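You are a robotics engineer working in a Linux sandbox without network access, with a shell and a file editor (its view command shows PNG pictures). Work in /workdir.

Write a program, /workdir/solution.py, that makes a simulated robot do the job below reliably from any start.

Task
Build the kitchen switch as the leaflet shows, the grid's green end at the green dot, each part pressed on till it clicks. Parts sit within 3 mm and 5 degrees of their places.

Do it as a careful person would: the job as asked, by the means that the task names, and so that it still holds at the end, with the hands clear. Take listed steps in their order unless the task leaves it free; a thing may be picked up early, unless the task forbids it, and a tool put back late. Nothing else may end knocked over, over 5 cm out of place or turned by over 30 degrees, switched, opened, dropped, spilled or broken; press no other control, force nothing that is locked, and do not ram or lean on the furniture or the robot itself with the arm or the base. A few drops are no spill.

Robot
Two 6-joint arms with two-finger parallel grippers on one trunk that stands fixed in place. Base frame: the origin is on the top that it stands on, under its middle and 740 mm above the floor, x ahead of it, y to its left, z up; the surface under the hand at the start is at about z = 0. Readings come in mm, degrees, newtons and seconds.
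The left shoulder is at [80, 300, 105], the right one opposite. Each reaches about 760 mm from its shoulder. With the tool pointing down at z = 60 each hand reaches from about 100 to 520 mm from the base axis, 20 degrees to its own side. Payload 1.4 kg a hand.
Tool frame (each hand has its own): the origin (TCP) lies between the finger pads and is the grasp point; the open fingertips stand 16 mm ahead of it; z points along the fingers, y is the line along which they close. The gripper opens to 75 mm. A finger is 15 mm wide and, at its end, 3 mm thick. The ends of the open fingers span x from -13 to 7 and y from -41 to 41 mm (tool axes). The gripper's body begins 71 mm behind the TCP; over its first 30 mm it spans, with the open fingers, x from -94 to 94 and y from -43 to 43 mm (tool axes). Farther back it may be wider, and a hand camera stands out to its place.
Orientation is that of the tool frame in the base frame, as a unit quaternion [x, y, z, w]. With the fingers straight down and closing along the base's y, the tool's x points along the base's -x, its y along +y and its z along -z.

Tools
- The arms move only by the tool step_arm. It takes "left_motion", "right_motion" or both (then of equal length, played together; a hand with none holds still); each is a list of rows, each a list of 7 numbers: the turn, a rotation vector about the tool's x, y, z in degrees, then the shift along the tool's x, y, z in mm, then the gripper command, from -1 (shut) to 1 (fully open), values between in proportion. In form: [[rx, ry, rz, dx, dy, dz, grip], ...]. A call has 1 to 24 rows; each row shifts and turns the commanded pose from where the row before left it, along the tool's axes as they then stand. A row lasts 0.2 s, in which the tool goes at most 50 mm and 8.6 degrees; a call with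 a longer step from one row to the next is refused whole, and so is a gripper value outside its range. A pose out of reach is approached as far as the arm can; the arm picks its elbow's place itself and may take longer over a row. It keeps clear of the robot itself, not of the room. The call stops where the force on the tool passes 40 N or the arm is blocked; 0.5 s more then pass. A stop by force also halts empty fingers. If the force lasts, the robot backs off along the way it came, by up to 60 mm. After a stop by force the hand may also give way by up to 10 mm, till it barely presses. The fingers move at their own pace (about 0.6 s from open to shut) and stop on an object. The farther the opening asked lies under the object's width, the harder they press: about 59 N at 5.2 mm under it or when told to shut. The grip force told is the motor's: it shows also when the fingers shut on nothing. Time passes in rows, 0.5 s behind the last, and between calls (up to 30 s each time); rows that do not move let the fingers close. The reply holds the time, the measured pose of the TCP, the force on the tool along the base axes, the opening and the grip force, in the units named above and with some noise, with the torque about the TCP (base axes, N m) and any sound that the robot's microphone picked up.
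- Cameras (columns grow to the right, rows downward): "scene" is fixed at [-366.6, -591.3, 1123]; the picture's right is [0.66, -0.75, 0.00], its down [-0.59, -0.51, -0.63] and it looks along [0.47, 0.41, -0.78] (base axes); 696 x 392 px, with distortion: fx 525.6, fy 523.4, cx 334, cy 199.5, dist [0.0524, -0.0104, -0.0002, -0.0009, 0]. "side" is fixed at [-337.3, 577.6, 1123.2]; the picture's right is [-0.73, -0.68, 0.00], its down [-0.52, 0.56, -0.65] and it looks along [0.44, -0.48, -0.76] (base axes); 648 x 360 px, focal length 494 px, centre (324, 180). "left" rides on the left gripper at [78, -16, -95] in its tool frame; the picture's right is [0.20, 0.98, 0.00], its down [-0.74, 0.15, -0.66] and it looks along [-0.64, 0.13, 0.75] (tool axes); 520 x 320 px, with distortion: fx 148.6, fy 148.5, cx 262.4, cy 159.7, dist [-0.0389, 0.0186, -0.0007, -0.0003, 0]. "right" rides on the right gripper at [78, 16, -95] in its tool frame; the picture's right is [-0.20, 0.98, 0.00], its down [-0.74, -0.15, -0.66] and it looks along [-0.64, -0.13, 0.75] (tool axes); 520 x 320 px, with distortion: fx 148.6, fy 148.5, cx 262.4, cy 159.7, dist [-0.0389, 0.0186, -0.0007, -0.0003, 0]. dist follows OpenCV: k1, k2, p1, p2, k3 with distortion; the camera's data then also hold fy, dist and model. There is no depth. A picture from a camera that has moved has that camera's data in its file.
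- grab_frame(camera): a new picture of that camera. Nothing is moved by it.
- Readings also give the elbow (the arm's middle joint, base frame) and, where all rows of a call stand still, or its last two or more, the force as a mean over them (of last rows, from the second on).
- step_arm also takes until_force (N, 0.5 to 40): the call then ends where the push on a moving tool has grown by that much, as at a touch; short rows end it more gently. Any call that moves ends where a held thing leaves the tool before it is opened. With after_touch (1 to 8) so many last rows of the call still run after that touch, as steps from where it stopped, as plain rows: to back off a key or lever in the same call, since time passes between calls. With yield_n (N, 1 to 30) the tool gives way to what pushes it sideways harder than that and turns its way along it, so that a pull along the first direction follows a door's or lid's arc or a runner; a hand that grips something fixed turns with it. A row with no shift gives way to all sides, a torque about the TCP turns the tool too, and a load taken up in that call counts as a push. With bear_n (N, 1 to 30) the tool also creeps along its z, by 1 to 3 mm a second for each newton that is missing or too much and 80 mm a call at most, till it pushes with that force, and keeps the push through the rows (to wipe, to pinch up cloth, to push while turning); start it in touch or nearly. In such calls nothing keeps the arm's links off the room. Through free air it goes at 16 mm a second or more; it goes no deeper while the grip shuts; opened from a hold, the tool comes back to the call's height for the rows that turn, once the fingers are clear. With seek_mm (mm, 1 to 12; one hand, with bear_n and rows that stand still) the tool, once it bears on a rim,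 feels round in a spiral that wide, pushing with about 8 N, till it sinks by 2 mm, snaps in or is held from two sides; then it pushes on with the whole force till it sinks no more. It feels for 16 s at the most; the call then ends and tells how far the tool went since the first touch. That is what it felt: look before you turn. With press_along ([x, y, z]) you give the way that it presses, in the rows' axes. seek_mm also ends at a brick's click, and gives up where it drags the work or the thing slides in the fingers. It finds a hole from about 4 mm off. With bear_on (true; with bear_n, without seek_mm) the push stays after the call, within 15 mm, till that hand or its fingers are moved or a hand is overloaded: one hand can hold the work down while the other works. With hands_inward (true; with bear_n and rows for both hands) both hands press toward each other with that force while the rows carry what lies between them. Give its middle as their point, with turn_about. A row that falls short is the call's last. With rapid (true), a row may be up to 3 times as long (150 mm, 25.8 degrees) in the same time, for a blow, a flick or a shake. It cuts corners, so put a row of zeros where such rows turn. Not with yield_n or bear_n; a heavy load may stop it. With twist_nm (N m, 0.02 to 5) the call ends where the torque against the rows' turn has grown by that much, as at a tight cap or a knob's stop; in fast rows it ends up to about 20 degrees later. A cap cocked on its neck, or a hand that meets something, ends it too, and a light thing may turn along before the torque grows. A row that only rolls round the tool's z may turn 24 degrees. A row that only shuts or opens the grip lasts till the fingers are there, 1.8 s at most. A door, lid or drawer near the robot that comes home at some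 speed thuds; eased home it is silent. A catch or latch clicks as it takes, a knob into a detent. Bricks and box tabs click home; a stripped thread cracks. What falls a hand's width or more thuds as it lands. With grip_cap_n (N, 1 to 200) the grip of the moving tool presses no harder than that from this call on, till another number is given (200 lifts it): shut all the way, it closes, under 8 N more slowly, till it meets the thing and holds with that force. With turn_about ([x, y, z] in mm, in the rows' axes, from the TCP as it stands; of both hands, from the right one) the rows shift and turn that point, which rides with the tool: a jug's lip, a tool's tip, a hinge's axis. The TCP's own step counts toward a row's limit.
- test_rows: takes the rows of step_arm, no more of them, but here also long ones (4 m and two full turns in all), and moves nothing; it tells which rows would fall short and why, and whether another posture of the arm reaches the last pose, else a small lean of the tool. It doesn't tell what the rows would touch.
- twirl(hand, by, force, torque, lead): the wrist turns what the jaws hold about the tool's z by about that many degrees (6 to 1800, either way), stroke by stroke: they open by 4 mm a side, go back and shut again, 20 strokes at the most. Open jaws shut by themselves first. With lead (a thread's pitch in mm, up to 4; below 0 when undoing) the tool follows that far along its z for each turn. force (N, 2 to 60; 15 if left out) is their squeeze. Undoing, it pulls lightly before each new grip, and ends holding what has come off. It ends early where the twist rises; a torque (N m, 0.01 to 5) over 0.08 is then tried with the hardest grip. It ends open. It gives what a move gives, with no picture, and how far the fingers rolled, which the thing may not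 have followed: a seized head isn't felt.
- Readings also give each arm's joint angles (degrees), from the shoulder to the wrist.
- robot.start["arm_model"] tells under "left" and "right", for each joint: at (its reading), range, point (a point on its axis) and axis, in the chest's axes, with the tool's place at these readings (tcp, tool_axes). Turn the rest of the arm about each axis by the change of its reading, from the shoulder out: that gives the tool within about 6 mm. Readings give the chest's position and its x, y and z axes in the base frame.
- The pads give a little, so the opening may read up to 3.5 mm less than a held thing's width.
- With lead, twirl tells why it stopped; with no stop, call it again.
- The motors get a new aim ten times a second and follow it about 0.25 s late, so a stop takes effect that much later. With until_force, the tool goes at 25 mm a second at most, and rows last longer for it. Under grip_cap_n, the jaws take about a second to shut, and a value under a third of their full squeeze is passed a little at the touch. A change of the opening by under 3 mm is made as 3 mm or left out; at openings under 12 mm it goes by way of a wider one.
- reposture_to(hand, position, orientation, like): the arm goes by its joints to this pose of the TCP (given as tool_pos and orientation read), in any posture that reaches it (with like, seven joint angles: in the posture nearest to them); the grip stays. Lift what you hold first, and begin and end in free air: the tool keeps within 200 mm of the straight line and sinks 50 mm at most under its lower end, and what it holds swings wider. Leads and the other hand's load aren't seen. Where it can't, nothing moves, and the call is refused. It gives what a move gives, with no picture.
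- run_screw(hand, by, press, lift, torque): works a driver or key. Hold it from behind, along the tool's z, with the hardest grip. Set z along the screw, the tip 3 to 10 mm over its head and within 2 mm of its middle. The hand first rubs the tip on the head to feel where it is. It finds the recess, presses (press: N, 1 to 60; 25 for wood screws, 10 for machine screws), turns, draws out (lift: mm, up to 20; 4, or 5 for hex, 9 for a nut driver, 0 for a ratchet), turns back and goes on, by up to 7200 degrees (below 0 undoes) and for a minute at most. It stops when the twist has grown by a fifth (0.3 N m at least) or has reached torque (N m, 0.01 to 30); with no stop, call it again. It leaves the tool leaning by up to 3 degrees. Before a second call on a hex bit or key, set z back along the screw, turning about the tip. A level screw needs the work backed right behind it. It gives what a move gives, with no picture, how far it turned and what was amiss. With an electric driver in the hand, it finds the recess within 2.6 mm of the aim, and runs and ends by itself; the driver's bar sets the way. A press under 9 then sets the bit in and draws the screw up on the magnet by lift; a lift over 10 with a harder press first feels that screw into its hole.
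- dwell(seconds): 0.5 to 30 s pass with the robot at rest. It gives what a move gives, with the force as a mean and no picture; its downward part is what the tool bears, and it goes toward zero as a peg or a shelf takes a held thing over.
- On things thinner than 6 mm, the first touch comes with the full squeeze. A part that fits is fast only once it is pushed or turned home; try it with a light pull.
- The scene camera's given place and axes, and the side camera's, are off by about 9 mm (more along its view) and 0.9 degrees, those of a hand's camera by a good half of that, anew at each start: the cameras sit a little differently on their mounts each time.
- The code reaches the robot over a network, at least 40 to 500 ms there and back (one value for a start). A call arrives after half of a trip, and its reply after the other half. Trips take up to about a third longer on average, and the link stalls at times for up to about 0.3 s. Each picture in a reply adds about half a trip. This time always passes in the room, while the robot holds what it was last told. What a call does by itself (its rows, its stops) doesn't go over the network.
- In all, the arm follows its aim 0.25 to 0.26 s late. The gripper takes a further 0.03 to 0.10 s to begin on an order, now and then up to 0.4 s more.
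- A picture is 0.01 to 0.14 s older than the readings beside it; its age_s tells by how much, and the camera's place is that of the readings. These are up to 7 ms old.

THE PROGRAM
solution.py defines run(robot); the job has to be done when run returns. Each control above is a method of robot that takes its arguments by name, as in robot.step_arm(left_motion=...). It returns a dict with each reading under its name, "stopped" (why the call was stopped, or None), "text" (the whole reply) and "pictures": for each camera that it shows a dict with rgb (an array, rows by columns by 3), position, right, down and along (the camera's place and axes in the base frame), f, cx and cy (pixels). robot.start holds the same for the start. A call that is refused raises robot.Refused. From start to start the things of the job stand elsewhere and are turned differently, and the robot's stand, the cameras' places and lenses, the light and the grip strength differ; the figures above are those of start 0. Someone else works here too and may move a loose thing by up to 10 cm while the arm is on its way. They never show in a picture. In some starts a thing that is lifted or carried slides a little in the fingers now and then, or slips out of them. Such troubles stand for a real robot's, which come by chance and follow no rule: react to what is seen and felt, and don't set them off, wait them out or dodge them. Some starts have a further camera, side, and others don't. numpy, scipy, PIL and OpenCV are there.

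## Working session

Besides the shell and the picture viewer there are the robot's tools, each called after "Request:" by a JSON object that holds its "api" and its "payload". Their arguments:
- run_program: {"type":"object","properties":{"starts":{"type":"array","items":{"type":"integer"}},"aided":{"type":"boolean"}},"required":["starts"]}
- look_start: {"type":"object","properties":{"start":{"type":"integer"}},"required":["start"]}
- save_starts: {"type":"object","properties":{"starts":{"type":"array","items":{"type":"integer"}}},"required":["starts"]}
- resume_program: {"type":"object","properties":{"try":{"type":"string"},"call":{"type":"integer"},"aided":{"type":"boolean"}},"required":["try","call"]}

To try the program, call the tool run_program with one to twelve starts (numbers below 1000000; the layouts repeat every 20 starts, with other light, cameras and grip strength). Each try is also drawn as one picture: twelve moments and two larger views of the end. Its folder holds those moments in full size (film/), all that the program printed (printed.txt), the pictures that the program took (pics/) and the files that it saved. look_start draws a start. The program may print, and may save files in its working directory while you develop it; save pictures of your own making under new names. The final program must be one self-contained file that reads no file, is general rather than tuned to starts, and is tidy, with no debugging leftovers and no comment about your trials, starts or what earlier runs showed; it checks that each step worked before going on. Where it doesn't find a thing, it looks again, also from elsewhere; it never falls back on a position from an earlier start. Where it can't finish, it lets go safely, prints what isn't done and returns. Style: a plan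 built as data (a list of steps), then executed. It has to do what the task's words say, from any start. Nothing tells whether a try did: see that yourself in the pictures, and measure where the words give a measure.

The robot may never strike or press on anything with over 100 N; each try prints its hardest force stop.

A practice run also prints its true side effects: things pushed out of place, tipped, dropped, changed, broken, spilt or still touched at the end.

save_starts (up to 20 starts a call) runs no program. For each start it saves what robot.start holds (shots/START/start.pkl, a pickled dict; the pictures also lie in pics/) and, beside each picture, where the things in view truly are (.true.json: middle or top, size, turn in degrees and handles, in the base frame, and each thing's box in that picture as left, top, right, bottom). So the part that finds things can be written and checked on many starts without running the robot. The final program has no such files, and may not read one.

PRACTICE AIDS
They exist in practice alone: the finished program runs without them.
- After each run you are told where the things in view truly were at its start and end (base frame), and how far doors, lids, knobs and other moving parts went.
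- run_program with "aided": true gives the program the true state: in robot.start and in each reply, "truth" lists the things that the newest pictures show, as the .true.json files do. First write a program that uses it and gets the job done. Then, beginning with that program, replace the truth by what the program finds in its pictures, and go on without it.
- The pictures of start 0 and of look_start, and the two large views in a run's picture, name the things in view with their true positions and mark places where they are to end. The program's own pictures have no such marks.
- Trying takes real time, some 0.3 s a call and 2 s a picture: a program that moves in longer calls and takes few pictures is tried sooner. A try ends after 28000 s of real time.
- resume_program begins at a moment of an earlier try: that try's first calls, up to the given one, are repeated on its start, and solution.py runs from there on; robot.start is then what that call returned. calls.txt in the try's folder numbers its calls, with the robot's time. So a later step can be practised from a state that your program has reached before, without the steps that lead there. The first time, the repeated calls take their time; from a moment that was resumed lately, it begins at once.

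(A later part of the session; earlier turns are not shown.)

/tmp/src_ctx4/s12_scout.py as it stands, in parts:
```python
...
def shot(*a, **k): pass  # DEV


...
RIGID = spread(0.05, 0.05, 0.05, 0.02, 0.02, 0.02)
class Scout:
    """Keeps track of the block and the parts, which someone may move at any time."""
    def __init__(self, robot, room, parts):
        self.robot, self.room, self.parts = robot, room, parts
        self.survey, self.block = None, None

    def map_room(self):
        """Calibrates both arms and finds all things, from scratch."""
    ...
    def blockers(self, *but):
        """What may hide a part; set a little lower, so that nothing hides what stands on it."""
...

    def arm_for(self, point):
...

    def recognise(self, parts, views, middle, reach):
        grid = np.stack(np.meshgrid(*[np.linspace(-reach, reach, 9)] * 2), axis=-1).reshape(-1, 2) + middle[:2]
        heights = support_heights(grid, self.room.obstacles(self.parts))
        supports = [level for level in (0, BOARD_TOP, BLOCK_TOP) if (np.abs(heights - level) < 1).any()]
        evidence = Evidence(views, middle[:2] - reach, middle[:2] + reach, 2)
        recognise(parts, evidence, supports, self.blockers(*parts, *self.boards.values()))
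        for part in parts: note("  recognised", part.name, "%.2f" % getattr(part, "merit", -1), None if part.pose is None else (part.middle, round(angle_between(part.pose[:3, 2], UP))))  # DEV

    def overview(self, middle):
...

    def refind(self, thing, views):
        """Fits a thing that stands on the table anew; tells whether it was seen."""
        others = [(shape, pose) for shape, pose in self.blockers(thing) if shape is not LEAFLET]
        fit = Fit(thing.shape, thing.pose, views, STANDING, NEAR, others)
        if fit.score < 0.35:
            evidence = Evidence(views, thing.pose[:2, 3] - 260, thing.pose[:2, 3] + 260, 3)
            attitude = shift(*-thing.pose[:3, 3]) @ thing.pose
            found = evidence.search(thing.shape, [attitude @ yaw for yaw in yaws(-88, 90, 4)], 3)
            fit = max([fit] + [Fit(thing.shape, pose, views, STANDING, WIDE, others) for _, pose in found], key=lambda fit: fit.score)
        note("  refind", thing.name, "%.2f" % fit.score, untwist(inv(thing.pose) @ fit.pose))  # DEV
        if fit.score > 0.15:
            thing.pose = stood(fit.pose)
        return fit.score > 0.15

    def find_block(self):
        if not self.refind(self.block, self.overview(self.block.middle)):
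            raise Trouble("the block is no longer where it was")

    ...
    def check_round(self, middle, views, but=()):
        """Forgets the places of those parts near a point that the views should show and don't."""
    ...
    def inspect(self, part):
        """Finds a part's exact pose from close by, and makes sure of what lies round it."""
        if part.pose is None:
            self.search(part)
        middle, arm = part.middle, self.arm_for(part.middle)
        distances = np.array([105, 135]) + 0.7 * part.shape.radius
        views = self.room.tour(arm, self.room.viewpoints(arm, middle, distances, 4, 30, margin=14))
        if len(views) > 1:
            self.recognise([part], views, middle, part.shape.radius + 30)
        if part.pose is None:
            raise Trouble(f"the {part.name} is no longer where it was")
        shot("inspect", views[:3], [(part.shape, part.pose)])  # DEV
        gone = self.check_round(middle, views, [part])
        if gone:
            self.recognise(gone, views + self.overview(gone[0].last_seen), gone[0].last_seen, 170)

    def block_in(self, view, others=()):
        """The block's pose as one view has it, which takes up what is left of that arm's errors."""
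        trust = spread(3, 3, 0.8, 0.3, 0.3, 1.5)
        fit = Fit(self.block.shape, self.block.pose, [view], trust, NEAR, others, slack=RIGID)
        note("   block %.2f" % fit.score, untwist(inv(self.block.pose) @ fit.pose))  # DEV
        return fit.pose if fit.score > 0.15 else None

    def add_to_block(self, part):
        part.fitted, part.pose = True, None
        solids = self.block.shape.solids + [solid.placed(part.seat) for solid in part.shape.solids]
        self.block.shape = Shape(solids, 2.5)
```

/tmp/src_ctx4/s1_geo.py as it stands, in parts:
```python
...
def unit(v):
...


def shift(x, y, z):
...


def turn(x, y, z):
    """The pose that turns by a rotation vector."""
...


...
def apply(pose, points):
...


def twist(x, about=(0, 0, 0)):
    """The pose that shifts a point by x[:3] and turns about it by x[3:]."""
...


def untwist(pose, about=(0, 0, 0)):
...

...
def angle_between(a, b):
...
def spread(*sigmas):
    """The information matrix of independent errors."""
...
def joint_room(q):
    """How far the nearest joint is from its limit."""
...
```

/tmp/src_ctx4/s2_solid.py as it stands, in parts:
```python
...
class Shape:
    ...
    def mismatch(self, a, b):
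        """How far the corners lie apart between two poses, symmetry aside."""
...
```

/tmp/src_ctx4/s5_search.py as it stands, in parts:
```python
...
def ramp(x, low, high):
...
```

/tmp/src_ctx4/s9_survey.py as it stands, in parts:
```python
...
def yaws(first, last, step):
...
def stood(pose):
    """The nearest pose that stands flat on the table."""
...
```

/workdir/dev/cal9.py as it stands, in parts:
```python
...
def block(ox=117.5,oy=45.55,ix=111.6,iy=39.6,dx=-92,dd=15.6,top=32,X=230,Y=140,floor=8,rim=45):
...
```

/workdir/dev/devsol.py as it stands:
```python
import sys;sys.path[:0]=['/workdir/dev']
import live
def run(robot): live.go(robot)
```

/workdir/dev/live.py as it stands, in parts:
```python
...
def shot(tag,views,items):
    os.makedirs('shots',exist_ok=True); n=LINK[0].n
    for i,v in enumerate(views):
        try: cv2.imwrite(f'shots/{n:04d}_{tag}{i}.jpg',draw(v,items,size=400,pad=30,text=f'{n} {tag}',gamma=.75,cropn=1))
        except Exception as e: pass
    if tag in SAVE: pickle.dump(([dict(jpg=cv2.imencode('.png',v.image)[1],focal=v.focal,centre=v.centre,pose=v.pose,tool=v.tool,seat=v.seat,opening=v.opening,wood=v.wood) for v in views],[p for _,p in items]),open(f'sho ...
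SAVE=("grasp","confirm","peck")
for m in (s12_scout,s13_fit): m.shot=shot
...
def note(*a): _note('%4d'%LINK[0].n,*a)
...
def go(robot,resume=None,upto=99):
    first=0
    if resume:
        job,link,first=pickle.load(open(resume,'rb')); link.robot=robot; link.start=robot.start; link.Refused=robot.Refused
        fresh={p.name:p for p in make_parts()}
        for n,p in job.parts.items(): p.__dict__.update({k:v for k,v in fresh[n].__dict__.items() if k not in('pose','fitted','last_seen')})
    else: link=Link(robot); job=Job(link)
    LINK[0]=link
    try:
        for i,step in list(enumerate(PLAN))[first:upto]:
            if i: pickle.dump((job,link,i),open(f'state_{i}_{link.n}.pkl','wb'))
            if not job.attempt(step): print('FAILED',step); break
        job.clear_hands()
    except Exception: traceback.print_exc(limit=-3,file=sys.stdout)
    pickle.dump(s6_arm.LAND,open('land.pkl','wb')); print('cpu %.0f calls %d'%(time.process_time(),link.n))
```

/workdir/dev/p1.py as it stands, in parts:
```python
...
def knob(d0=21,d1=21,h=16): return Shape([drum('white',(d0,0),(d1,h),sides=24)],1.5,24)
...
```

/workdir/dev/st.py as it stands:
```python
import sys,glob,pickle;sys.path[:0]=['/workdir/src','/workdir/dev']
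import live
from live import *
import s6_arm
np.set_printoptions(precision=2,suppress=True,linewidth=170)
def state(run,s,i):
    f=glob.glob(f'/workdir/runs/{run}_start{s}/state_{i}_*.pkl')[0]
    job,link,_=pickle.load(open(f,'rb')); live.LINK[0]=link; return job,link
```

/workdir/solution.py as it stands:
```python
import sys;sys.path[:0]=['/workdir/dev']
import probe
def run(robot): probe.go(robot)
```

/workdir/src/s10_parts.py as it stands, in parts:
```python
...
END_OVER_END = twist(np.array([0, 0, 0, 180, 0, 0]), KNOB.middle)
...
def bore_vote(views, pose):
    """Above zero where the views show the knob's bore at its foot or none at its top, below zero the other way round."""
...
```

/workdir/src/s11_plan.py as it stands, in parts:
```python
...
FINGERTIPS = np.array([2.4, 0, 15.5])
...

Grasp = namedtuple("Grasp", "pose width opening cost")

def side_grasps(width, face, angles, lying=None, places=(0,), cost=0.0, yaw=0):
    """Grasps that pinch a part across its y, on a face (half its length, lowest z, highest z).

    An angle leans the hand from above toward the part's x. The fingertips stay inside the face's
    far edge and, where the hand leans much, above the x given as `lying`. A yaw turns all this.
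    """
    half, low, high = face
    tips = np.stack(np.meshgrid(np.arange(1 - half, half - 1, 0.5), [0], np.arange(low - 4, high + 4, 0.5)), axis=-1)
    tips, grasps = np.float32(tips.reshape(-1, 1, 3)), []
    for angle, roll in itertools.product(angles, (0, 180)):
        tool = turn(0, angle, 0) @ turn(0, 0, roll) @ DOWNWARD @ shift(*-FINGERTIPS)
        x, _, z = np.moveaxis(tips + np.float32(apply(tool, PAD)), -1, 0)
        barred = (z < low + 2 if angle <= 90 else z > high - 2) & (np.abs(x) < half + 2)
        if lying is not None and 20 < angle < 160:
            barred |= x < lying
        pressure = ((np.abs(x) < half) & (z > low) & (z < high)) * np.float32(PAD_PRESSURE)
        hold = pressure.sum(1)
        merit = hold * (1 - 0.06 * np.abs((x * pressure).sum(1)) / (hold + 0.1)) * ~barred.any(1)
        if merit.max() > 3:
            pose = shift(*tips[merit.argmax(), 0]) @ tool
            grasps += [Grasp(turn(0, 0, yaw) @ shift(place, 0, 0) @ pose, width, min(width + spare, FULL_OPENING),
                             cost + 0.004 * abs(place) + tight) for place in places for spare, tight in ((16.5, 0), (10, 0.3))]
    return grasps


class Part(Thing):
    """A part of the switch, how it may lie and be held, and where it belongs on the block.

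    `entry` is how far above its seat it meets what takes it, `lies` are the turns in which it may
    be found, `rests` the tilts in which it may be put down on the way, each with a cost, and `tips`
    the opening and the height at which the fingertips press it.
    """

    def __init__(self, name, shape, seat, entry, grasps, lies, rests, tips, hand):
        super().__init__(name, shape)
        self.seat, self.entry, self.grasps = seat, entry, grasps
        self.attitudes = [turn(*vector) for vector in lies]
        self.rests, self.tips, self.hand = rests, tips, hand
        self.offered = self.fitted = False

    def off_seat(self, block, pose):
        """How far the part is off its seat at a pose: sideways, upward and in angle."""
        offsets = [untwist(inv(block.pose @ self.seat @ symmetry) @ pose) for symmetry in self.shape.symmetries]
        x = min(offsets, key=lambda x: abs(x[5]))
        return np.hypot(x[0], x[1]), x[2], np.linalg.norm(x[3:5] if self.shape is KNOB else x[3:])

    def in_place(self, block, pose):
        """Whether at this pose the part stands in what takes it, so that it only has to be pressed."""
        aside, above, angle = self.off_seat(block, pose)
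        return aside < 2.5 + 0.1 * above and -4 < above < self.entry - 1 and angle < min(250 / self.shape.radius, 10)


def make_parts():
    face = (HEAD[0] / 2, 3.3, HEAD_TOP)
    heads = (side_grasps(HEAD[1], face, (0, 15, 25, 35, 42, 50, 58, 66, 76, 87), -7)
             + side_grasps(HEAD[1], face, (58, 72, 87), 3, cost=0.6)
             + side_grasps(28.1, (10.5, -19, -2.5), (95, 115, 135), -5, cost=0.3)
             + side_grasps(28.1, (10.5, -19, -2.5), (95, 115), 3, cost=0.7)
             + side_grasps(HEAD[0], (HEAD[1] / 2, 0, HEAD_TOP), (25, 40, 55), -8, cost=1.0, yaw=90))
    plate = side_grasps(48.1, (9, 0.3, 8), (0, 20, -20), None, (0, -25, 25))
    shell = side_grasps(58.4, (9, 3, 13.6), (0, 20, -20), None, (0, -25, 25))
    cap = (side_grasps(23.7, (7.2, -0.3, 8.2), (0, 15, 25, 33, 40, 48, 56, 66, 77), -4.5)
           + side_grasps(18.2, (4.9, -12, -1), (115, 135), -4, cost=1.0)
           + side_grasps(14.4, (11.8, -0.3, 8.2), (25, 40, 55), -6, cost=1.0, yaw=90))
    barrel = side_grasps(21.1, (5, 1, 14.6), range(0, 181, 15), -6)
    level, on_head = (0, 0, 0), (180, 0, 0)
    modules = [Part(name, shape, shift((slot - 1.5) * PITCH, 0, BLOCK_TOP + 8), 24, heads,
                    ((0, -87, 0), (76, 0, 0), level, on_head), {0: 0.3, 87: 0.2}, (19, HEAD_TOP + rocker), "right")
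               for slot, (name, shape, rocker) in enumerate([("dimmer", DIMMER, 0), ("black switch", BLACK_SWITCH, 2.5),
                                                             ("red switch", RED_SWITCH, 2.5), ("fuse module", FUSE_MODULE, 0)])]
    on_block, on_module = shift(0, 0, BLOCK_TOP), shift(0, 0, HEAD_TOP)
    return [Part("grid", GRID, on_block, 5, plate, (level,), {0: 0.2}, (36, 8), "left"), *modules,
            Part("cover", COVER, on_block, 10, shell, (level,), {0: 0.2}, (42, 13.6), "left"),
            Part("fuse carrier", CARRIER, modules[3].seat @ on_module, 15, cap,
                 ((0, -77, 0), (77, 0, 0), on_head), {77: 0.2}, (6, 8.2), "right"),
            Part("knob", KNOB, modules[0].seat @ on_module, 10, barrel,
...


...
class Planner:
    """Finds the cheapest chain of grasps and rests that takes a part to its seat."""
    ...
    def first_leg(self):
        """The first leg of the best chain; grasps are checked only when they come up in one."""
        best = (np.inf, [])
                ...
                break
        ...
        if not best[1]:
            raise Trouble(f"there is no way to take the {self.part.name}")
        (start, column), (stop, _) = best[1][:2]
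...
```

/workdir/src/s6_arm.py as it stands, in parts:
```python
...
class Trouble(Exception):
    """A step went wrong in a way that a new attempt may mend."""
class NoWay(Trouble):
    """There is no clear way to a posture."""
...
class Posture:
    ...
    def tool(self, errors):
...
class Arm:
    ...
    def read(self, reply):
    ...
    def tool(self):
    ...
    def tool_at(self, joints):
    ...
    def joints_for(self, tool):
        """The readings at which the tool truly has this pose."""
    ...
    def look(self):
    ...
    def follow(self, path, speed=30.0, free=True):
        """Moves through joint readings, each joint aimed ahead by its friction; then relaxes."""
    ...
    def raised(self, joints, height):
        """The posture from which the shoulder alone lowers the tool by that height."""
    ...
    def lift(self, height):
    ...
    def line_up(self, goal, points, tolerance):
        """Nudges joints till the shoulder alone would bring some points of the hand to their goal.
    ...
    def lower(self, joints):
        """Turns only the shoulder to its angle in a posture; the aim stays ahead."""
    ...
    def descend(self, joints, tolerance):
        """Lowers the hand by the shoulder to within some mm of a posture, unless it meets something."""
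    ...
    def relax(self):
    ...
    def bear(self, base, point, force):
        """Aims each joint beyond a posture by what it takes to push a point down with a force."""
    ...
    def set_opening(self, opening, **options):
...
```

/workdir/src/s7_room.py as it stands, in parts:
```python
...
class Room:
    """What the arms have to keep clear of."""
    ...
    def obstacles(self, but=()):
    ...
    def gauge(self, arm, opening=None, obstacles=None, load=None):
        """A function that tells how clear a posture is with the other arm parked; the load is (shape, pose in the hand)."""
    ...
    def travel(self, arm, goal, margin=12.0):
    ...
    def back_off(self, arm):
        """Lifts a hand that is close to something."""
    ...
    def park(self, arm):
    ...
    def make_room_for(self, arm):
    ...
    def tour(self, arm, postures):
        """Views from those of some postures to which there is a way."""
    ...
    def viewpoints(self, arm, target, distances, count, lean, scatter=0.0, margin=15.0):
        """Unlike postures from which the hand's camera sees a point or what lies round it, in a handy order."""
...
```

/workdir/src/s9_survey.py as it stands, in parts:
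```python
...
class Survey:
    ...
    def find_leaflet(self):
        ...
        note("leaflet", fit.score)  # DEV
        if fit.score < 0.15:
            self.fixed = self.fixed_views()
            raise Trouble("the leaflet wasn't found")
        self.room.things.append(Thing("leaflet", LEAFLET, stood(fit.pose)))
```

View /workdir/v/a.png

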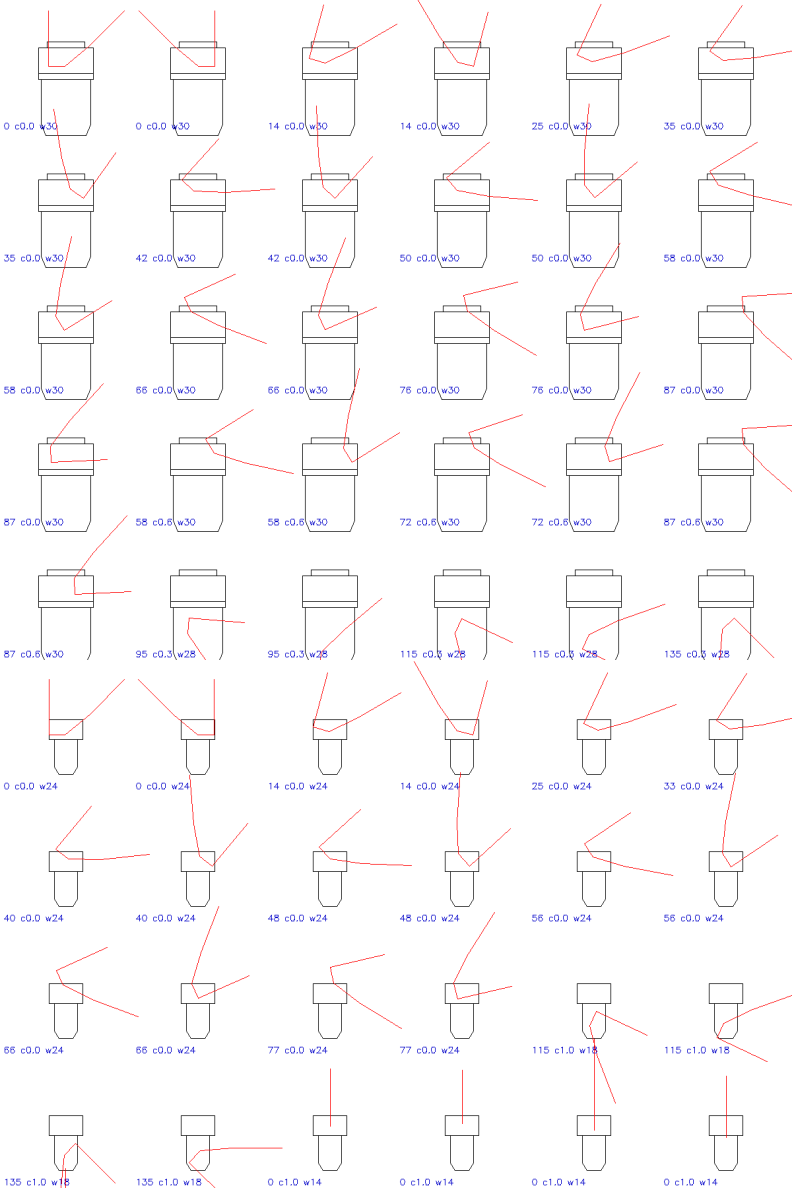

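```bash
cd /workdir; python3 - <<'E'
def sub(f,a,b):
    s=open(f).read(); assert s.count(a)==1,(f,a,s.count(a)); open(f,'w').write(s.replace(a,b))
f='src/s11_plan.py'
sub(f,"side_grasps(23.7, (7.2, -0.3, 8.2)","side_grasps(23.7, (7.2, -1.3, 8.2)")
sub(f,'''        if merit.max() > 3:
            pose = shift(*tips[merit.argmax(), 0]) @ tool
            grasps += [Grasp(turn(0, 0, yaw) @ shift(place, 0, 0) @ pose, width, min(width + spare, FULL_OPENING),
                             cost + 0.004 * abs(place) + tight) for place in places for spare, tight in ((16.5, 0), (10, 0.3))]
''','''        if merit.max() > 5:
            pose, weak = shift(*tips[merit.argmax(), 0]) @ tool, ramp(merit.max(), 20, 5)
            grasps += [Grasp(turn(0, 0, yaw) @ shift(place, 0, 0) @ pose, width, min(width + spare, FULL_OPENING),
                             cost + weak + 0.004 * abs(place) + tight) for place in places for spare, tight in ((16.5, 0), (10, 0.3))]
            if DBG: print(width, angle, roll, round(float(merit.max())))  # DEV
''')
sub(f,'Grasp = namedtuple("Grasp"','DBG = False  # DEV\nGrasp = namedtuple("Grasp"')
f='src/s12_scout.py'
sub(f,"[np.linspace(-reach, reach, 9)]","[np.linspace(-reach, reach, 15)]")
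sub(f,"supports = [level for level in (0, BOARD_TOP, BLOCK_TOP) if (np.abs(heights - level) < 1).any()]",
      "supports = [level for level in (0, BOARD_TOP, BLOCK_TOP, BLOCK_TOP + 10) if (np.abs(heights - level) < 4).any()]")
sub(f,"recognise(parts, evidence, supports, self.blockers(*parts, *self.boards.values()))","recognise(parts, evidence, supports, self.blockers(*parts, *self.boards.values()), self.block)")
sub(f,'''        middle, arm = part.middle, self.arm_for(part.middle)
        distances = np.array([105, 135]) + 0.7 * part.shape.radius
        views = self.room.tour(arm, self.room.viewpoints(arm, middle, distances, 4, 30, margin=14))
        if len(views) > 1:
            self.recognise([part], views, middle, part.shape.radius + 30)
        if part.pose is None:
            raise Trouble(f"the {part.name} is no longer where it was")
        shot("inspect", views[:3], [(part.shape, part.pose)])  # DEV
        gone = self.check_round(middle, views, [part])
        if gone:
            self.recognise(gone, views + self.overview(gone[0].last_seen), gone[0].last_seen, 170)
''','''        middle, arm = part.middle, self.arm_for(part.middle)
        distances = np.array([105, 135]) + 0.7 * part.shape.radius
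        views = self.room.tour(arm, self.room.viewpoints(arm, middle, distances, 4, 30, margin=14))
        if len(views) < 2:
            raise Trouble(f"the {part.name} can't be seen from close by")
        if np.linalg.norm(middle - self.block.middle) < 130 and not self.refind(self.block, views, False):
            self.find_block()
        self.recognise([part], views, middle, part.shape.radius + 30)
        if part.pose is None:
            raise Trouble(f"the {part.name} is no longer where it was")
        if part.shape is KNOB and not part.in_place(self.block, part.pose):
            self.find_bore(part, arm, views)
        shot("inspect", views[:3], [(part.shape, part.pose)])  # DEV
        gone = self.check_round(middle, views, [part])
        if gone:
            self.recognise(gone, views + self.overview(gone[0].last_seen), gone[0].last_seen, 170)

    def find_bore(self, knob, arm, views):
        """Tells the knob's ends apart, if need be by looking along it."""
        def askew(joints):
            return -abs(unit((arm.tool_at(joints) @ MOUNTS[arm.side])[:3, 3] - knob.middle) @ knob.pose[:3, 2])

        if abs(bore_vote(views, knob.pose)) < 0.8:
            postures = self.room.viewpoints(arm, knob.middle, (115, 150), 20, 40, margin=14)
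            views = views + self.room.tour(arm, sorted(postures, key=askew)[:2])
        if bore_vote(views, knob.pose) < 0:
            knob.pose = knob.pose @ END_OVER_END
        note("  bore vote", bore_vote(views, knob.pose))  # DEV
''')
sub(f,'''    def refind(self, thing, views):
        """Fits a thing that stands on the table anew; tells whether it was seen."""
        others = [(shape, pose) for shape, pose in self.blockers(thing) if shape is not LEAFLET]
        fit = Fit(thing.shape, thing.pose, views, STANDING, NEAR, others)
        if fit.score < 0.35:
''','''    def refind(self, thing, views, widely=True):
        """Fits a thing that stands on the table anew; tells whether it was seen."""
        others = [(shape, pose) for shape, pose in self.blockers(thing) if shape is not LEAFLET]
        fit = Fit(thing.shape, thing.pose, views, STANDING, NEAR, others)
        if widely and fit.score < 0.35:
''')
sub(f,'''        if fit.score > 0.15:
            thing.pose = stood(fit.pose)
        return fit.score > 0.15
''','''        if fit.score > 0.15:
            motion = stood(fit.pose) @ inv(thing.pose)
            for each in [part for part in self.parts if part.pose is not None and part.offered and thing is self.block] + [thing]:
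                each.pose = motion @ each.pose
        return fit.score > 0.15
''')
sub(f,'''        return fit.pose if fit.score > 0.15 else None
''','''        if fit.score < 0.15:
            self.find_block()
            raise Trouble("the block has moved")
        return fit.pose
''')
sub(f,"part.fitted, part.pose = True, None","part.fitted, part.offered, part.pose = True, False, None")
sub(f,"self.survey, self.block = None, None","self.block, self.boards = None, {}")
E
cat > src/s13_fit.py <<'E'
from s12_scout import *  # DEV


# ------------------------------------------------------------------------------- handling

HOVER = 28.0
GRIPPED, SLID = spread(1, 0.4, 1, 0.7, 1.5, 0.7), spread(4, 0.8, 4, 2, 12, 2)
PECKS = [(0, 0), (0, 0)] + [(r * np.cos(a), r * np.sin(a)) for r, a in zip(np.linspace(0.8, 2, 6), np.arange(6) * 2.4)]
PRESSING_FORCES = range(8, 51, 6)


def footprint(shape, low):
    """The corners of a shape's outline, at a height."""
    x, y, _ = shape.size / 2
    return np.array([(a * x, b * y, low) for a in (-1, 1) for b in (-1, 1)])


class Fitter:
    """Takes parts, carries them, sets them in and presses them home."""

    def __init__(self, room, scout):
        self.room, self.scout, self.barred = room, scout, []
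        self.taken_from, self.known_grasp, self.presses, self.old_clicks = None, None, 0, 0

    @property
    def clicked(self):
        """Whether the part in work has clicked."""
        return self.room.clicks > self.old_clicks

    def fit(self, part):
        """Brings a part to its seat, by way of as many rests as it takes."""
        for arm in self.room.arms:
            self.room.back_off(arm)
        for _ in range(16):
            holders = [arm for arm in self.room.arms if arm.held is part]
            if holders:
                self.carry(*holders)
                continue
            self.open_hands()
            self.scout.inspect(part)
            if self.is_home(part):
                self.scout.add_to_block(part)
                self.barred, self.presses, self.old_clicks = [], 0, self.room.clicks
                return
            if part.in_place(self.scout.block, part.pose) and (self.presses < 2 or self.clicked):
                self.press(part)
            else:
                self.take(part)
        raise Trouble(f"the {part.name} didn't get to its place")

    def is_home(self, part):
        """A part is home if it has clicked and is seen on its seat, or if it lies flush and no press moves it."""
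        aside, above, angle = part.off_seat(self.scout.block, part.pose)
        note("  HOME?", part.name, "%.2f %.1f %.1f %.1f" % (part.merit, aside, above, angle), self.clicked, self.presses)  # DEV
        if self.clicked:
            return aside < 3 and abs(above) < 3 and angle < 5 + 2 * (self.presses > 1)
        if self.presses >= 2 and aside < 1.5 and abs(above) < 1 and angle < 4:
            print(f"the {part.name} lies flush, but no click was heard")
            return True
        return False

    def open_hands(self):
        for arm in self.room.arms:
            if arm.opening < 25:
                arm.set_opening(40)

    def plan(self, part):
        planner = Planner(self.room, self.scout.block, part, self.barred)
        leg = planner.first_leg()
        note("  plan %.2f" % planner.best[0], *["%s%+d(z%d o%d)" % (planner.holds[c][0].name[0], angle_between((planner.poses[r] @ planner.holds[c][1].pose)[:3, 2], -UP) * np.sign((planner.poses[r] @ planner.holds[c][1].pose)[2, 0] + 1e-4), apply(planner.poses[r], part.shape.corners)[:, 2].min() + .5, planner.holds[c][1].opening) for r, c in planner.best[1]])  # DEV
        return leg

    def hover(self, arm, tool, height):
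        goal = arm.joints_for(tool)
        if joint_room(goal) < 1:
            raise NoWay(f"the {arm.name} arm can't reach that far")
        self.room.make_room_for(arm)
        self.room.travel(arm, arm.raised(goal, height))

    def spot(self, part, pose, views):
        """Corrects a lying part's pose by the views of the hand that is about to take it."""
        others = self.scout.blockers(part)
        fit = Fit(part.shape, part.pose, views, spread(1, 1, 1, 1.2, 1.2, 1.2), NEAR[1:], others, pose, VIEW_SLACK * 4)
        note("   spot %.2f %.2f" % (fit.score, fit.matches[0].share), untwist(inv(pose) @ fit.pose, part.shape.middle))  # DEV
        shot("spot", views[-1:], [(part.shape, fit.pose)])  # DEV
        if fit.score < 0.08 or part.shape.mismatch(pose, fit.pose) > 7:
            raise Trouble(f"the {part.name} isn't seen where it should be")
        part.pose = fit.pose

    def reach(self, arm, part, grasp):
        """Lowers the open fingers round a part."""
        pose = part.pose
        self.hover(arm, pose @ grasp.pose, 45)
        above = arm.look()
        self.spot(part, pose, [above])
        pads = np.array([FINGERTIPS + (0, y, z) for y in (-25, 25) for z in (0, -20)])
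        allowed = np.maximum((2.4, 2.4, 1.8), 3.5 * np.abs(grasp.pose[:3, 1]))
        for attempt in range(3):
            arm.descend(arm.line_up(arm.joints_for(part.pose @ grasp.pose), pads, 1.0), 1.0)
            self.spot(part, pose, [above, arm.look()])
            miss = apply(inv(part.pose) @ arm.tool, FINGERTIPS) - apply(grasp.pose, FINGERTIPS)
            note("   miss", miss)  # DEV
            if (np.abs(miss) < allowed * (1 + attempt / 4)).all():
                return
            arm.lift(40)
            if np.linalg.norm(miss) > 7:
                break
        raise Trouble(f"the fingers didn't get round the {part.name}")

    def take(self, part):
        arm, part.pose, grasp, _, _ = self.plan(part)
        self.barred.append((arm, part.pose @ grasp.pose))
        arm.set_opening(grasp.opening)
        self.reach(arm, part, grasp)
        slip = untwist(inv(arm.tool) @ part.pose @ grasp.pose) * (1, 0, 1, 0, 1, 0)
        arm.set_opening(0)
        note("   opening", arm.opening, grasp.width)  # DEV
        if not -4.5 < arm.opening - grasp.width < 1.5:
            arm.set_opening(grasp.opening)
            arm.lift(45)
            raise Trouble(f"the {part.name} wasn't caught well")
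        arm.held, arm.held_width, arm.loose_opening = part, arm.opening, grasp.opening
        arm.grasp = self.known_grasp = twist(slip) @ inv(grasp.pose)
        self.taken_from, self.presses = part.pose, 0
        arm.lift(45)
        self.check_grasp(arm, arm.look())
        self.barred.pop()

    def check_grasp(self, arm, view):
        """Measures how the part sits in the fingers, where it may have slid."""
        part, guess = arm.held, view.tool @ self.known_grasp
        axes = np.kron(np.eye(2), self.known_grasp[:3, :3])
        fit = Fit(part.shape, guess, [view], axes.T @ GRIPPED @ axes, NEAR[2:], slack=RIGID)
        slid = max((Fit(part.shape, shift(0, 0, -drop) @ guess, [view], axes.T @ SLID @ axes, NEAR, centre=guess, slack=RIGID)
                    for drop in (0, 4, 8)), key=lambda fit: fit.score)
        note("   slip? %.2f" % slid.score, untwist(inv(guess) @ slid.pose, part.shape.middle))  # DEV
        note("   grasp %.2f %.2f" % (fit.score, fit.matches[0].share), untwist(inv(guess) @ fit.pose, part.shape.middle), arm.opening)  # DEV
        if slid.score > 1.25 * fit.score + 0.05:
            fit, self.known_grasp = slid, inv(view.tool) @ slid.pose
            note("   SLID")  # DEV
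        shot("grasp", [view], [(part.shape, fit.pose)])  # DEV
        arm.grasp, part.pose = inv(view.tool) @ fit.pose, fit.pose
        if part.shape is KNOB and bore_vote([view], part.pose) < -1:
            arm.grasp = self.known_grasp = arm.grasp @ END_OVER_END
            self.taken_from, part.pose = self.taken_from @ END_OVER_END, part.pose @ END_OVER_END
            raise Trouble("the knob is held upside down")

    def let_go(self, arm):
        part = arm.held
        arm.relax()
        part.pose, arm.held = arm.tool @ arm.grasp, None
        arm.set_opening(arm.loose_opening)
        arm.lift(45)

    def carry(self, arm):
        try:
            leg = self.plan(arm.held)
        except NoWay:
            self.barred += [(arm, self.taken_from @ inv(arm.grasp))] * 2
            self.put_down(arm, self.taken_from)
            raise
        self.barred.append((arm, leg.stop @ inv(arm.grasp)))
        if leg.final:
            self.set_in(arm, inv(self.scout.block.pose) @ leg.stop)
        else:
            self.put_down(arm, leg.stop)
            self.barred.pop()

    def put_down(self, arm, rest):
        part = arm.held
        self.hover(arm, rest @ inv(arm.grasp), 35)
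        self.check_grasp(arm, arm.look())
        goal = arm.line_up(arm.joints_for(rest @ inv(arm.grasp)), apply(arm.grasp, footprint(part.shape, 0)), 2.0)
        arm.lower(arm.raised(goal, -5))
        note("   put down", untwist(inv(rest) @ arm.tool @ arm.grasp, part.shape.middle), (arm.tool @ arm.grasp)[2, 3] - rest[2, 3])  # DEV
        if (arm.tool @ arm.grasp)[2, 3] - rest[2, 3] > 8 and rest is not self.taken_from:
            raise Trouble(f"something is in the way of putting the {part.name} down")
        self.let_go(arm)

    def peck(self, arm, seat, offset):
        """Lowers the held part onto what takes it; returns its seat as seen and how far above that it stops."""
        part, view = arm.held, arm.look()
        self.check_grasp(arm, view)
        seat = self.scout.block_in(view, [(part.shape, part.pose)]) @ seat
        goal = arm.joints_for(shift(*offset, part.entry) @ seat @ inv(arm.grasp))
        if joint_room(goal) < 1:
            raise NoWay(f"the {arm.name} arm can't reach that far")
        foot = footprint(part.shape, part.shape.corners[:, 2].min())
        part.offered = True
        arm.lower(arm.raised(arm.line_up(goal, apply(arm.grasp, foot), 0.5), -min(part.entry + 4, 12)))
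        note("   peck %.1f %.1f" % offset, untwist(inv(seat) @ arm.tool @ arm.grasp), "lead", arm.aim - arm.joints)  # DEV
        if (inv(seat) @ arm.tool @ arm.grasp)[2, 3] > part.depth:
            self.push(arm, apply(arm.tool @ arm.grasp, foot.mean(0)), (3, 6))
            note("   pushed", untwist(inv(seat) @ arm.tool @ arm.grasp))  # DEV
        return seat, (inv(seat) @ arm.tool @ arm.grasp)[2, 3]

    def set_in(self, arm, place):
        part = arm.held
        self.hover(arm, self.scout.block.pose @ shift(0, 0, part.entry) @ place @ inv(arm.grasp), HOVER)
        for offset in PECKS:
            seat, above = self.peck(arm, place, offset)
            if above < part.depth or self.clicked:
                break
            arm.lift(HOVER * 0.6)
        else:
            self.barred += self.barred[-1:] * 2
            raise Trouble(f"the {part.name} doesn't go in")
        if above > 3 and not self.clicked:
            line = [arm.joints_for(shift(0, 0, height) @ seat @ inv(arm.grasp)) for height in np.linspace(above, 0, 5)[1:]]
            if min(map(joint_room, line)) > 1:
                arm.follow(line, 5, free=False)
            note("   slid", untwist(inv(seat) @ arm.tool @ arm.grasp), "lead", arm.aim - arm.joints)  # DEV
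            self.push(arm, apply(seat, (0, 0, 5)), (6,))
        self.let_go(arm)
        if not self.clicked:
            self.press(part)

    def push(self, arm, point, forces):
        """Pushes harder and harder till there is a new click."""
        base, clicks = arm.joints, self.room.clicks
        for force in forces:
            if arm.bear(base, point, force)["stopped"] or self.room.clicks > clicks:
                break
            note("    push", force, arm.tool[:3, 3], arm.force)  # DEV
        arm.relax()

    def pressing_hand(self, part):
        """The arm and the tool's pose on the block that suit best to press a part."""
        def ease(arm, tool):
            joints = arm.joints_for(self.scout.block.pose @ tool)
            if joint_room(joints) < 3:
                return -99
            clearance = self.room.gauge(arm, opening, self.room.obstacles([part, self.scout.block]))(joints)
            return min(joint_room(joints), 15) + min(clearance, 10) + 2 * (not arm.parked)

        opening, top = part.tips
        tools = [part.seat @ shift(0, 0, top) @ yaw @ DOWNWARD @ shift(*-FINGERTIPS) for yaw in yaws(0, 360, 180)]
        return max(itertools.product(self.room.arms, tools), key=lambda pair: ease(*pair))

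    def press(self, part):
        """Presses a part that stands in its place home with the fingertips."""
        block, (arm, tool) = self.scout.block, self.pressing_hand(part)
        self.hover(arm, block.pose @ tool, HOVER + part.entry / 2)
        arm.set_opening(part.tips[0])
        view = arm.look()
        seen = self.scout.block_in(view, [(part.shape, part.pose)])
        guesses = [seen @ shift(0, 0, height) @ part.seat for height in np.arange(1, part.entry, 5)]
        fit = max((Fit(part.shape, guess, [view], spread(1, 1, 3, 3, 3, 2), NEAR[1:], [(block.shape, shift(0, 0, -1.5) @ seen)],
                       slack=RIGID) for guess in guesses), key=lambda fit: fit.score)
        note("   stands %.2f %.2f" % (fit.score, fit.matches[0].share), untwist(inv(seen @ part.seat) @ fit.pose))  # DEV
        shot("stands", [view], [(part.shape, fit.pose)])  # DEV
        if fit.score < 0.1 and not self.presses:
            self.presses += 1
            raise Trouble(f"the {part.name} isn't seen in its place")
        self.presses += 1
        goal = arm.line_up(arm.joints_for(shift(0, 0, 2) @ seen @ tool), FINGERTIPS + np.array([(0, -15, 0), (0, 15, 0)]), 0.9)
        arm.lower(arm.raised(goal, -4))
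        note("   touch", untwist(inv(seen @ tool) @ arm.tool, FINGERTIPS), "lead", arm.aim - arm.joints)  # DEV
        self.push(arm, apply(arm.tool, FINGERTIPS), PRESSING_FORCES)
        note("   pressed", untwist(inv(seen @ tool) @ arm.tool, FINGERTIPS))  # DEV
        arm.lift(45)
        part.pose = block.pose @ part.seat

    def clear_hands(self):
        """Puts back what a hand still holds and takes both hands away from the work."""
        for arm in sorted(self.room.arms, key=lambda arm: arm.parked):
            self.room.back_off(arm)
            if arm.held:
                self.put_down(arm, self.taken_from)
            self.room.park(arm)
E
cat > src/s14_job.py <<'E'
from s13_fit import *  # DEV


# -------------------------------------------------------------------------------- the job

Step = namedtuple("Step", "action subject attempts")
PLAN = [Step("survey", "table", 4),
        Step("fit", "grid", 10),
        Step("fit", "dimmer", 10),
        Step("fit", "black switch", 10),
        Step("fit", "red switch", 10),
        Step("fit", "fuse module", 10),
        Step("fit", "cover", 10),
        Step("fit", "fuse carrier", 10),
        Step("fit", "knob", 10)]
LAST_STEP = Step("clear", "hands", 4)


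class Job:
    """Carries out the steps of the plan."""

    def __init__(self, robot):
        self.robot, self.room = robot, Room([Arm(robot, name) for name in SIDES])
        self.parts = {part.name: part for part in make_parts()}
        self.scout = Scout(robot, self.room, list(self.parts.values()))
        self.fitter = Fitter(self.room, self.scout)

    def survey(self, _):
        self.scout.map_room()

    def fit(self, name):
        self.fitter.fit(self.parts[name])

    def clear(self, _):
        self.fitter.clear_hands()

    def attempt(self, step):
        """Tells whether the step worked in one of its attempts."""
        for _ in range(step.attempts):
            note("STEP", step.action, step.subject)  # DEV
            try:
                getattr(self, step.action)(step.subject)
                return True
            except (Trouble, self.robot.Refused, np.linalg.LinAlgError) as trouble:
                print(f"{step.action} {step.subject}: {trouble}")
                note("TROUBLE", trouble)  # DEV
        return False


def run(robot):
    job = Job(robot)
    undone = list(itertools.dropwhile(job.attempt, PLAN))
    if not job.attempt(LAST_STEP):
        undone.append(LAST_STEP)
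    print("Not done: " + ", ".join(f"{step.action} {step.subject}" for step in undone) if undone else "Done.")
E
python3 - <<'E'
def sub(f,a,b):
    s=open(f).read(); assert s.count(a)==1,(f,a,s.count(a)); open(f,'w').write(s.replace(a,b))
f='/workdir/src/s11_plan.py'
sub(f,"        self.attitudes = [turn(*vector)","        self.depth = max(0.65 * entry, entry - 5)\n        self.attitudes = [turn(*vector)")
sub(f,'raise Trouble(f"there is no way to take','raise NoWay(f"there is no way to take')
f='/workdir/dev/live.py'
sub(f,"job.clear_hands()","job.attempt(LAST_STEP)")
sub(f,"('pose','fitted','last_seen')","('pose','fitted','last_seen','offered')")
sub(f,'SAVE=("grasp","confirm","peck")','SAVE=("grasp","stands","inspect")')
sub(f,"cv2.imencode('.png',v.image)[1]","cv2.imencode('.jpg',v.image,[1,96])[1]")
E
python3 - <<'E'
import sys;sys.path[:0]=['/workdir/src']
import s11_plan,time; s11_plan.DBG=True; t=time.time()
import io,contextlib; b=io.StringIO()
with contextlib.redirect_stdout(b): P=s11_plan.make_parts()
print(time.time()-t,[len(p.grasps) for p in P]); print('; '.join(b.getvalue().splitlines()))
E
df -h /workdir | tail -1; du -sh /workdir/runs
```

```text
0.5897984504699707 [36, 78, 78, 78, 78, 36, 50, 48]
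29.7 0 0 44; 29.7 0 180 44; 29.7 15 0 38; 29.7 15 180 32; 29.7 25 0 31; 29.7 35 0 30; 29.7 35 180 17; 29.7 42 0 30; 29.7 42 180 21; 29.7 50 0 30; 29.7 50 180 22; 29.7 58 0 24; 29.7 58 180 25; 29.7 66 0 20; 29.7 66 180 24; 29.7 76 0 10; 29.7 76 180 30; 29.7 87 180 40; 29.7 58 0 7; 29.7 58 180 7; 29.7 72 0 7; 29.7 72 180 9; 29.7 87 180 14; 28.1 95 0 56; 28.1 95 180 29; 28.1 115 0 46; 28.1 115 180 44; 28.1 135 0 45; 28.1 135 180 43; 28.1 95 0 20; 28.1 95 180 16; 28.1 115 0 16; 28.1 115 180 14; 22.8 25 0 51; 22.8 25 180 17; 22.8 40 0 49; 22.8 40 180 37; 22.8 55 0 46; 22.8 55 180 42; 48.1 0 0 27; 48.1 0 180 27; 48.1 20 0 24; 48.1 20 180 17; 48.1 -20 0 17; 48.1 -20 180 24; 58.4 0 0 43; 58.4 0 180 43; 58.4 20 0 39; 58.4 20 180 32; 58.4 -20 0 32; 58.4 -20 180 39; 23.7 0 0 33; 23.7 0 180 32; 23.7 15 0 29; 23.7 15 180 29; 23.7 25 0 19; 23.7 33 0 16; 23.7 40 0 14; 23.7 40 180 12; 23.7 48 0 17; 23.7 48 180 14; 23.7 56 0 16; 23.7 56 180 15; 23.7 66 0 16; 23.7 66 180 18; 23.7 77 0 11; 23.7 77 180 22; 18.2 115 0 17; 18.2 115 180 16; 18.2 135 0 16; 18.2 135 180 15; 14.4 25 0 22; 14.4 40 0 19; 14.4 40 180 14; 14.4 55 0 21; 14.4 55 180 15; 21.1 0 0 39; 21.1 0 180 39; 21.1 15 0 33; 21.1 15 180 36; 21.1 30 0 29; 21.1 45 0 29; 21.1 45 180 27; 21.1 60 0 30; 21.1 60 180 30; 21.1 75 0 25; 21.1 75 180 33; 21.1 90 0 21; 21.1 90 180 34; 21.1 105 0 33; 21.1 105 180 26; 21.1 120 0 29; 21.1 120 180 30; 21.1 135 0 27; 21.1 135 180 29; 21.1 150 180 29; 21.1 165 0 35; 21.1 165 180 35; 21.1 180 0 39; 21.1 180 180 39
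/dev/vda        252G  4.3G   77G   6% /
2.7G	/workdir/runs
```

```bash
cd /workdir; python3 - <<'E'
def sub(f,a,b):
    s=open(f).read(); assert s.count(a)==1,(f,a,s.count(a)); open(f,'w').write(s.replace(a,b))
f='/workdir/src/s13_fit.py'
sub(f,"        part.offered = True\n        arm.lower(","        arm.lower(")
sub(f,"""        part = arm.held
        self.hover(arm, self.scout.block.pose @ shift(0, 0, part.entry)""","""        part, arm.held.offered = arm.held, True
        self.hover(arm, self.scout.block.pose @ shift(0, 0, part.entry)""")
sub(f,"self.taken_from, self.presses = part.pose, 0","self.taken_from, self.presses, part.offered = part.pose, 0, False")
sub(f,"""            return aside < 3 and abs(above) < 3 and angle < 5 + 2 * (self.presses > 1)
""","""            return aside < 3 and abs(above) < 3 and angle < 5 or self.presses > 2 and part.in_place(self.scout.block, part.pose)
""")
E
cat > dev/r2.py <<'E'
# plan all parts from the checkpoints of a run
import sys;sys.path[:0]=['/workdir/dev']
from st import *
import s13_fit
s13_fit.note=lambda *a:print(*a,end='')
run,s=sys.argv[1].split(':')
for i in range(1,9):
    try: job,link=state(run,s,i)
    except IndexError: break
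    fresh={p.name:p for p in make_parts()}
    for n,p in job.parts.items(): p.__dict__.update({k:v for k,v in fresh[n].__dict__.items() if k not in('pose','fitted','last_seen')})
    p=job.parts[PLAN[i].subject]; job.fitter.barred=[]
    if p.pose is None: continue
    t=time.time(); print(s,p.name[:6],end='')
    try: job.fitter.plan(p)
    except Trouble as e: print(e,end='')
    print(' %.1fs'%(time.time()-t))
E
cat dev/par; dev/par dev/r2.py 014:1 014:3 014:7 014:8 014:10 2>&1 | sed -E 's/ o[0-9]+\)/)/g'
```

```text
#!/bin/bash
# par script [starts...] : runs on two cores
export OMP_NUM_THREADS=1 OPENBLAS_NUM_THREADS=1; cd /workdir; s=$1; shift; a=("$@"); [ ${#a[@]} = 0 ] && a=(0 1 2 3 4 5 6 9 11 14 16 19); n=$(( (${#a[@]}+1)/2 ))
python3 $s ${a[@]:0:n} > /tmp/a.txt 2>&1 & python3 $s ${a[@]:n} > /tmp/b.txt 2>&1; wait; cat /tmp/a.txt /tmp/b.txt
1 grid  plan 1.27 l+0(z10) l+0(z40) 0.3s
1 dimmer  plan 3.58 r+7(z10) r+7(z9) r-51(z9) r+35(z29) 0.5s
1 black   plan 3.04 r-36(z9) r+50(z9) r+0(z9) r+0(z29) 1.3s
1 red sw  plan 2.56 r-44(z10) r+42(z29) 0.4s
1 fuse m  plan 3.63 r+20(z10) r-66(z45) r+0(z45) r+0(z29) 3.3s
8 grid  plan 1.21 l+0(z9) l+0(z40) 0.3s
8 dimmer  plan 3.16 r+28(z10) r-57(z9) r+0(z9) r+0(z29) 1.2s
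8 black   plan 3.13 r+29(z10) r-57(z9) r+0(z9) r+0(z29) 1.4s
8 red sw  plan 3.31 r+0(z10) r+0(z9) r-51(z9) r+34(z29) 0.6s
8 fuse m  plan 3.07 r+37(z10) r-50(z9) r+0(z9) r+0(z29) 1.5s
8 cover  plan 1.00 l+0(z10) l+0(z45) 0.3s
8 fuse c  plan 4.57 r-22(z2) r-21(z45) r-52(z45) r+25(z51) 1.0s
8 knob  plan 1.01 r+0(z10) r+0(z66) 0.5s
```

```bash
cd /workdir; cp dev/devsol.py solution.py; cat > dev/sum <<'E'
#!/bin/bash
# sum run : short summary of each start
for d in /workdir/runs/$1_start*; do echo "== ${d##*/}: $(tail -3 $d/printed.txt | tr '\n' '|' | tail -c 200)"; grep -E "TROUBLE|SLID|>> " $d/notes.txt | grep -Ev "heard: snap" | cut -c1-${2:-110} | sed -E 's/ +/ /g' | head -${3:-14}; grep "STEP" $d/notes.txt | awk '{k=$3 $4 $5; if(k!=p) printf "%s ",$1; p=k} END{print ""}'; done
E
chmod +x dev/sum
```

```text
(no output)
```

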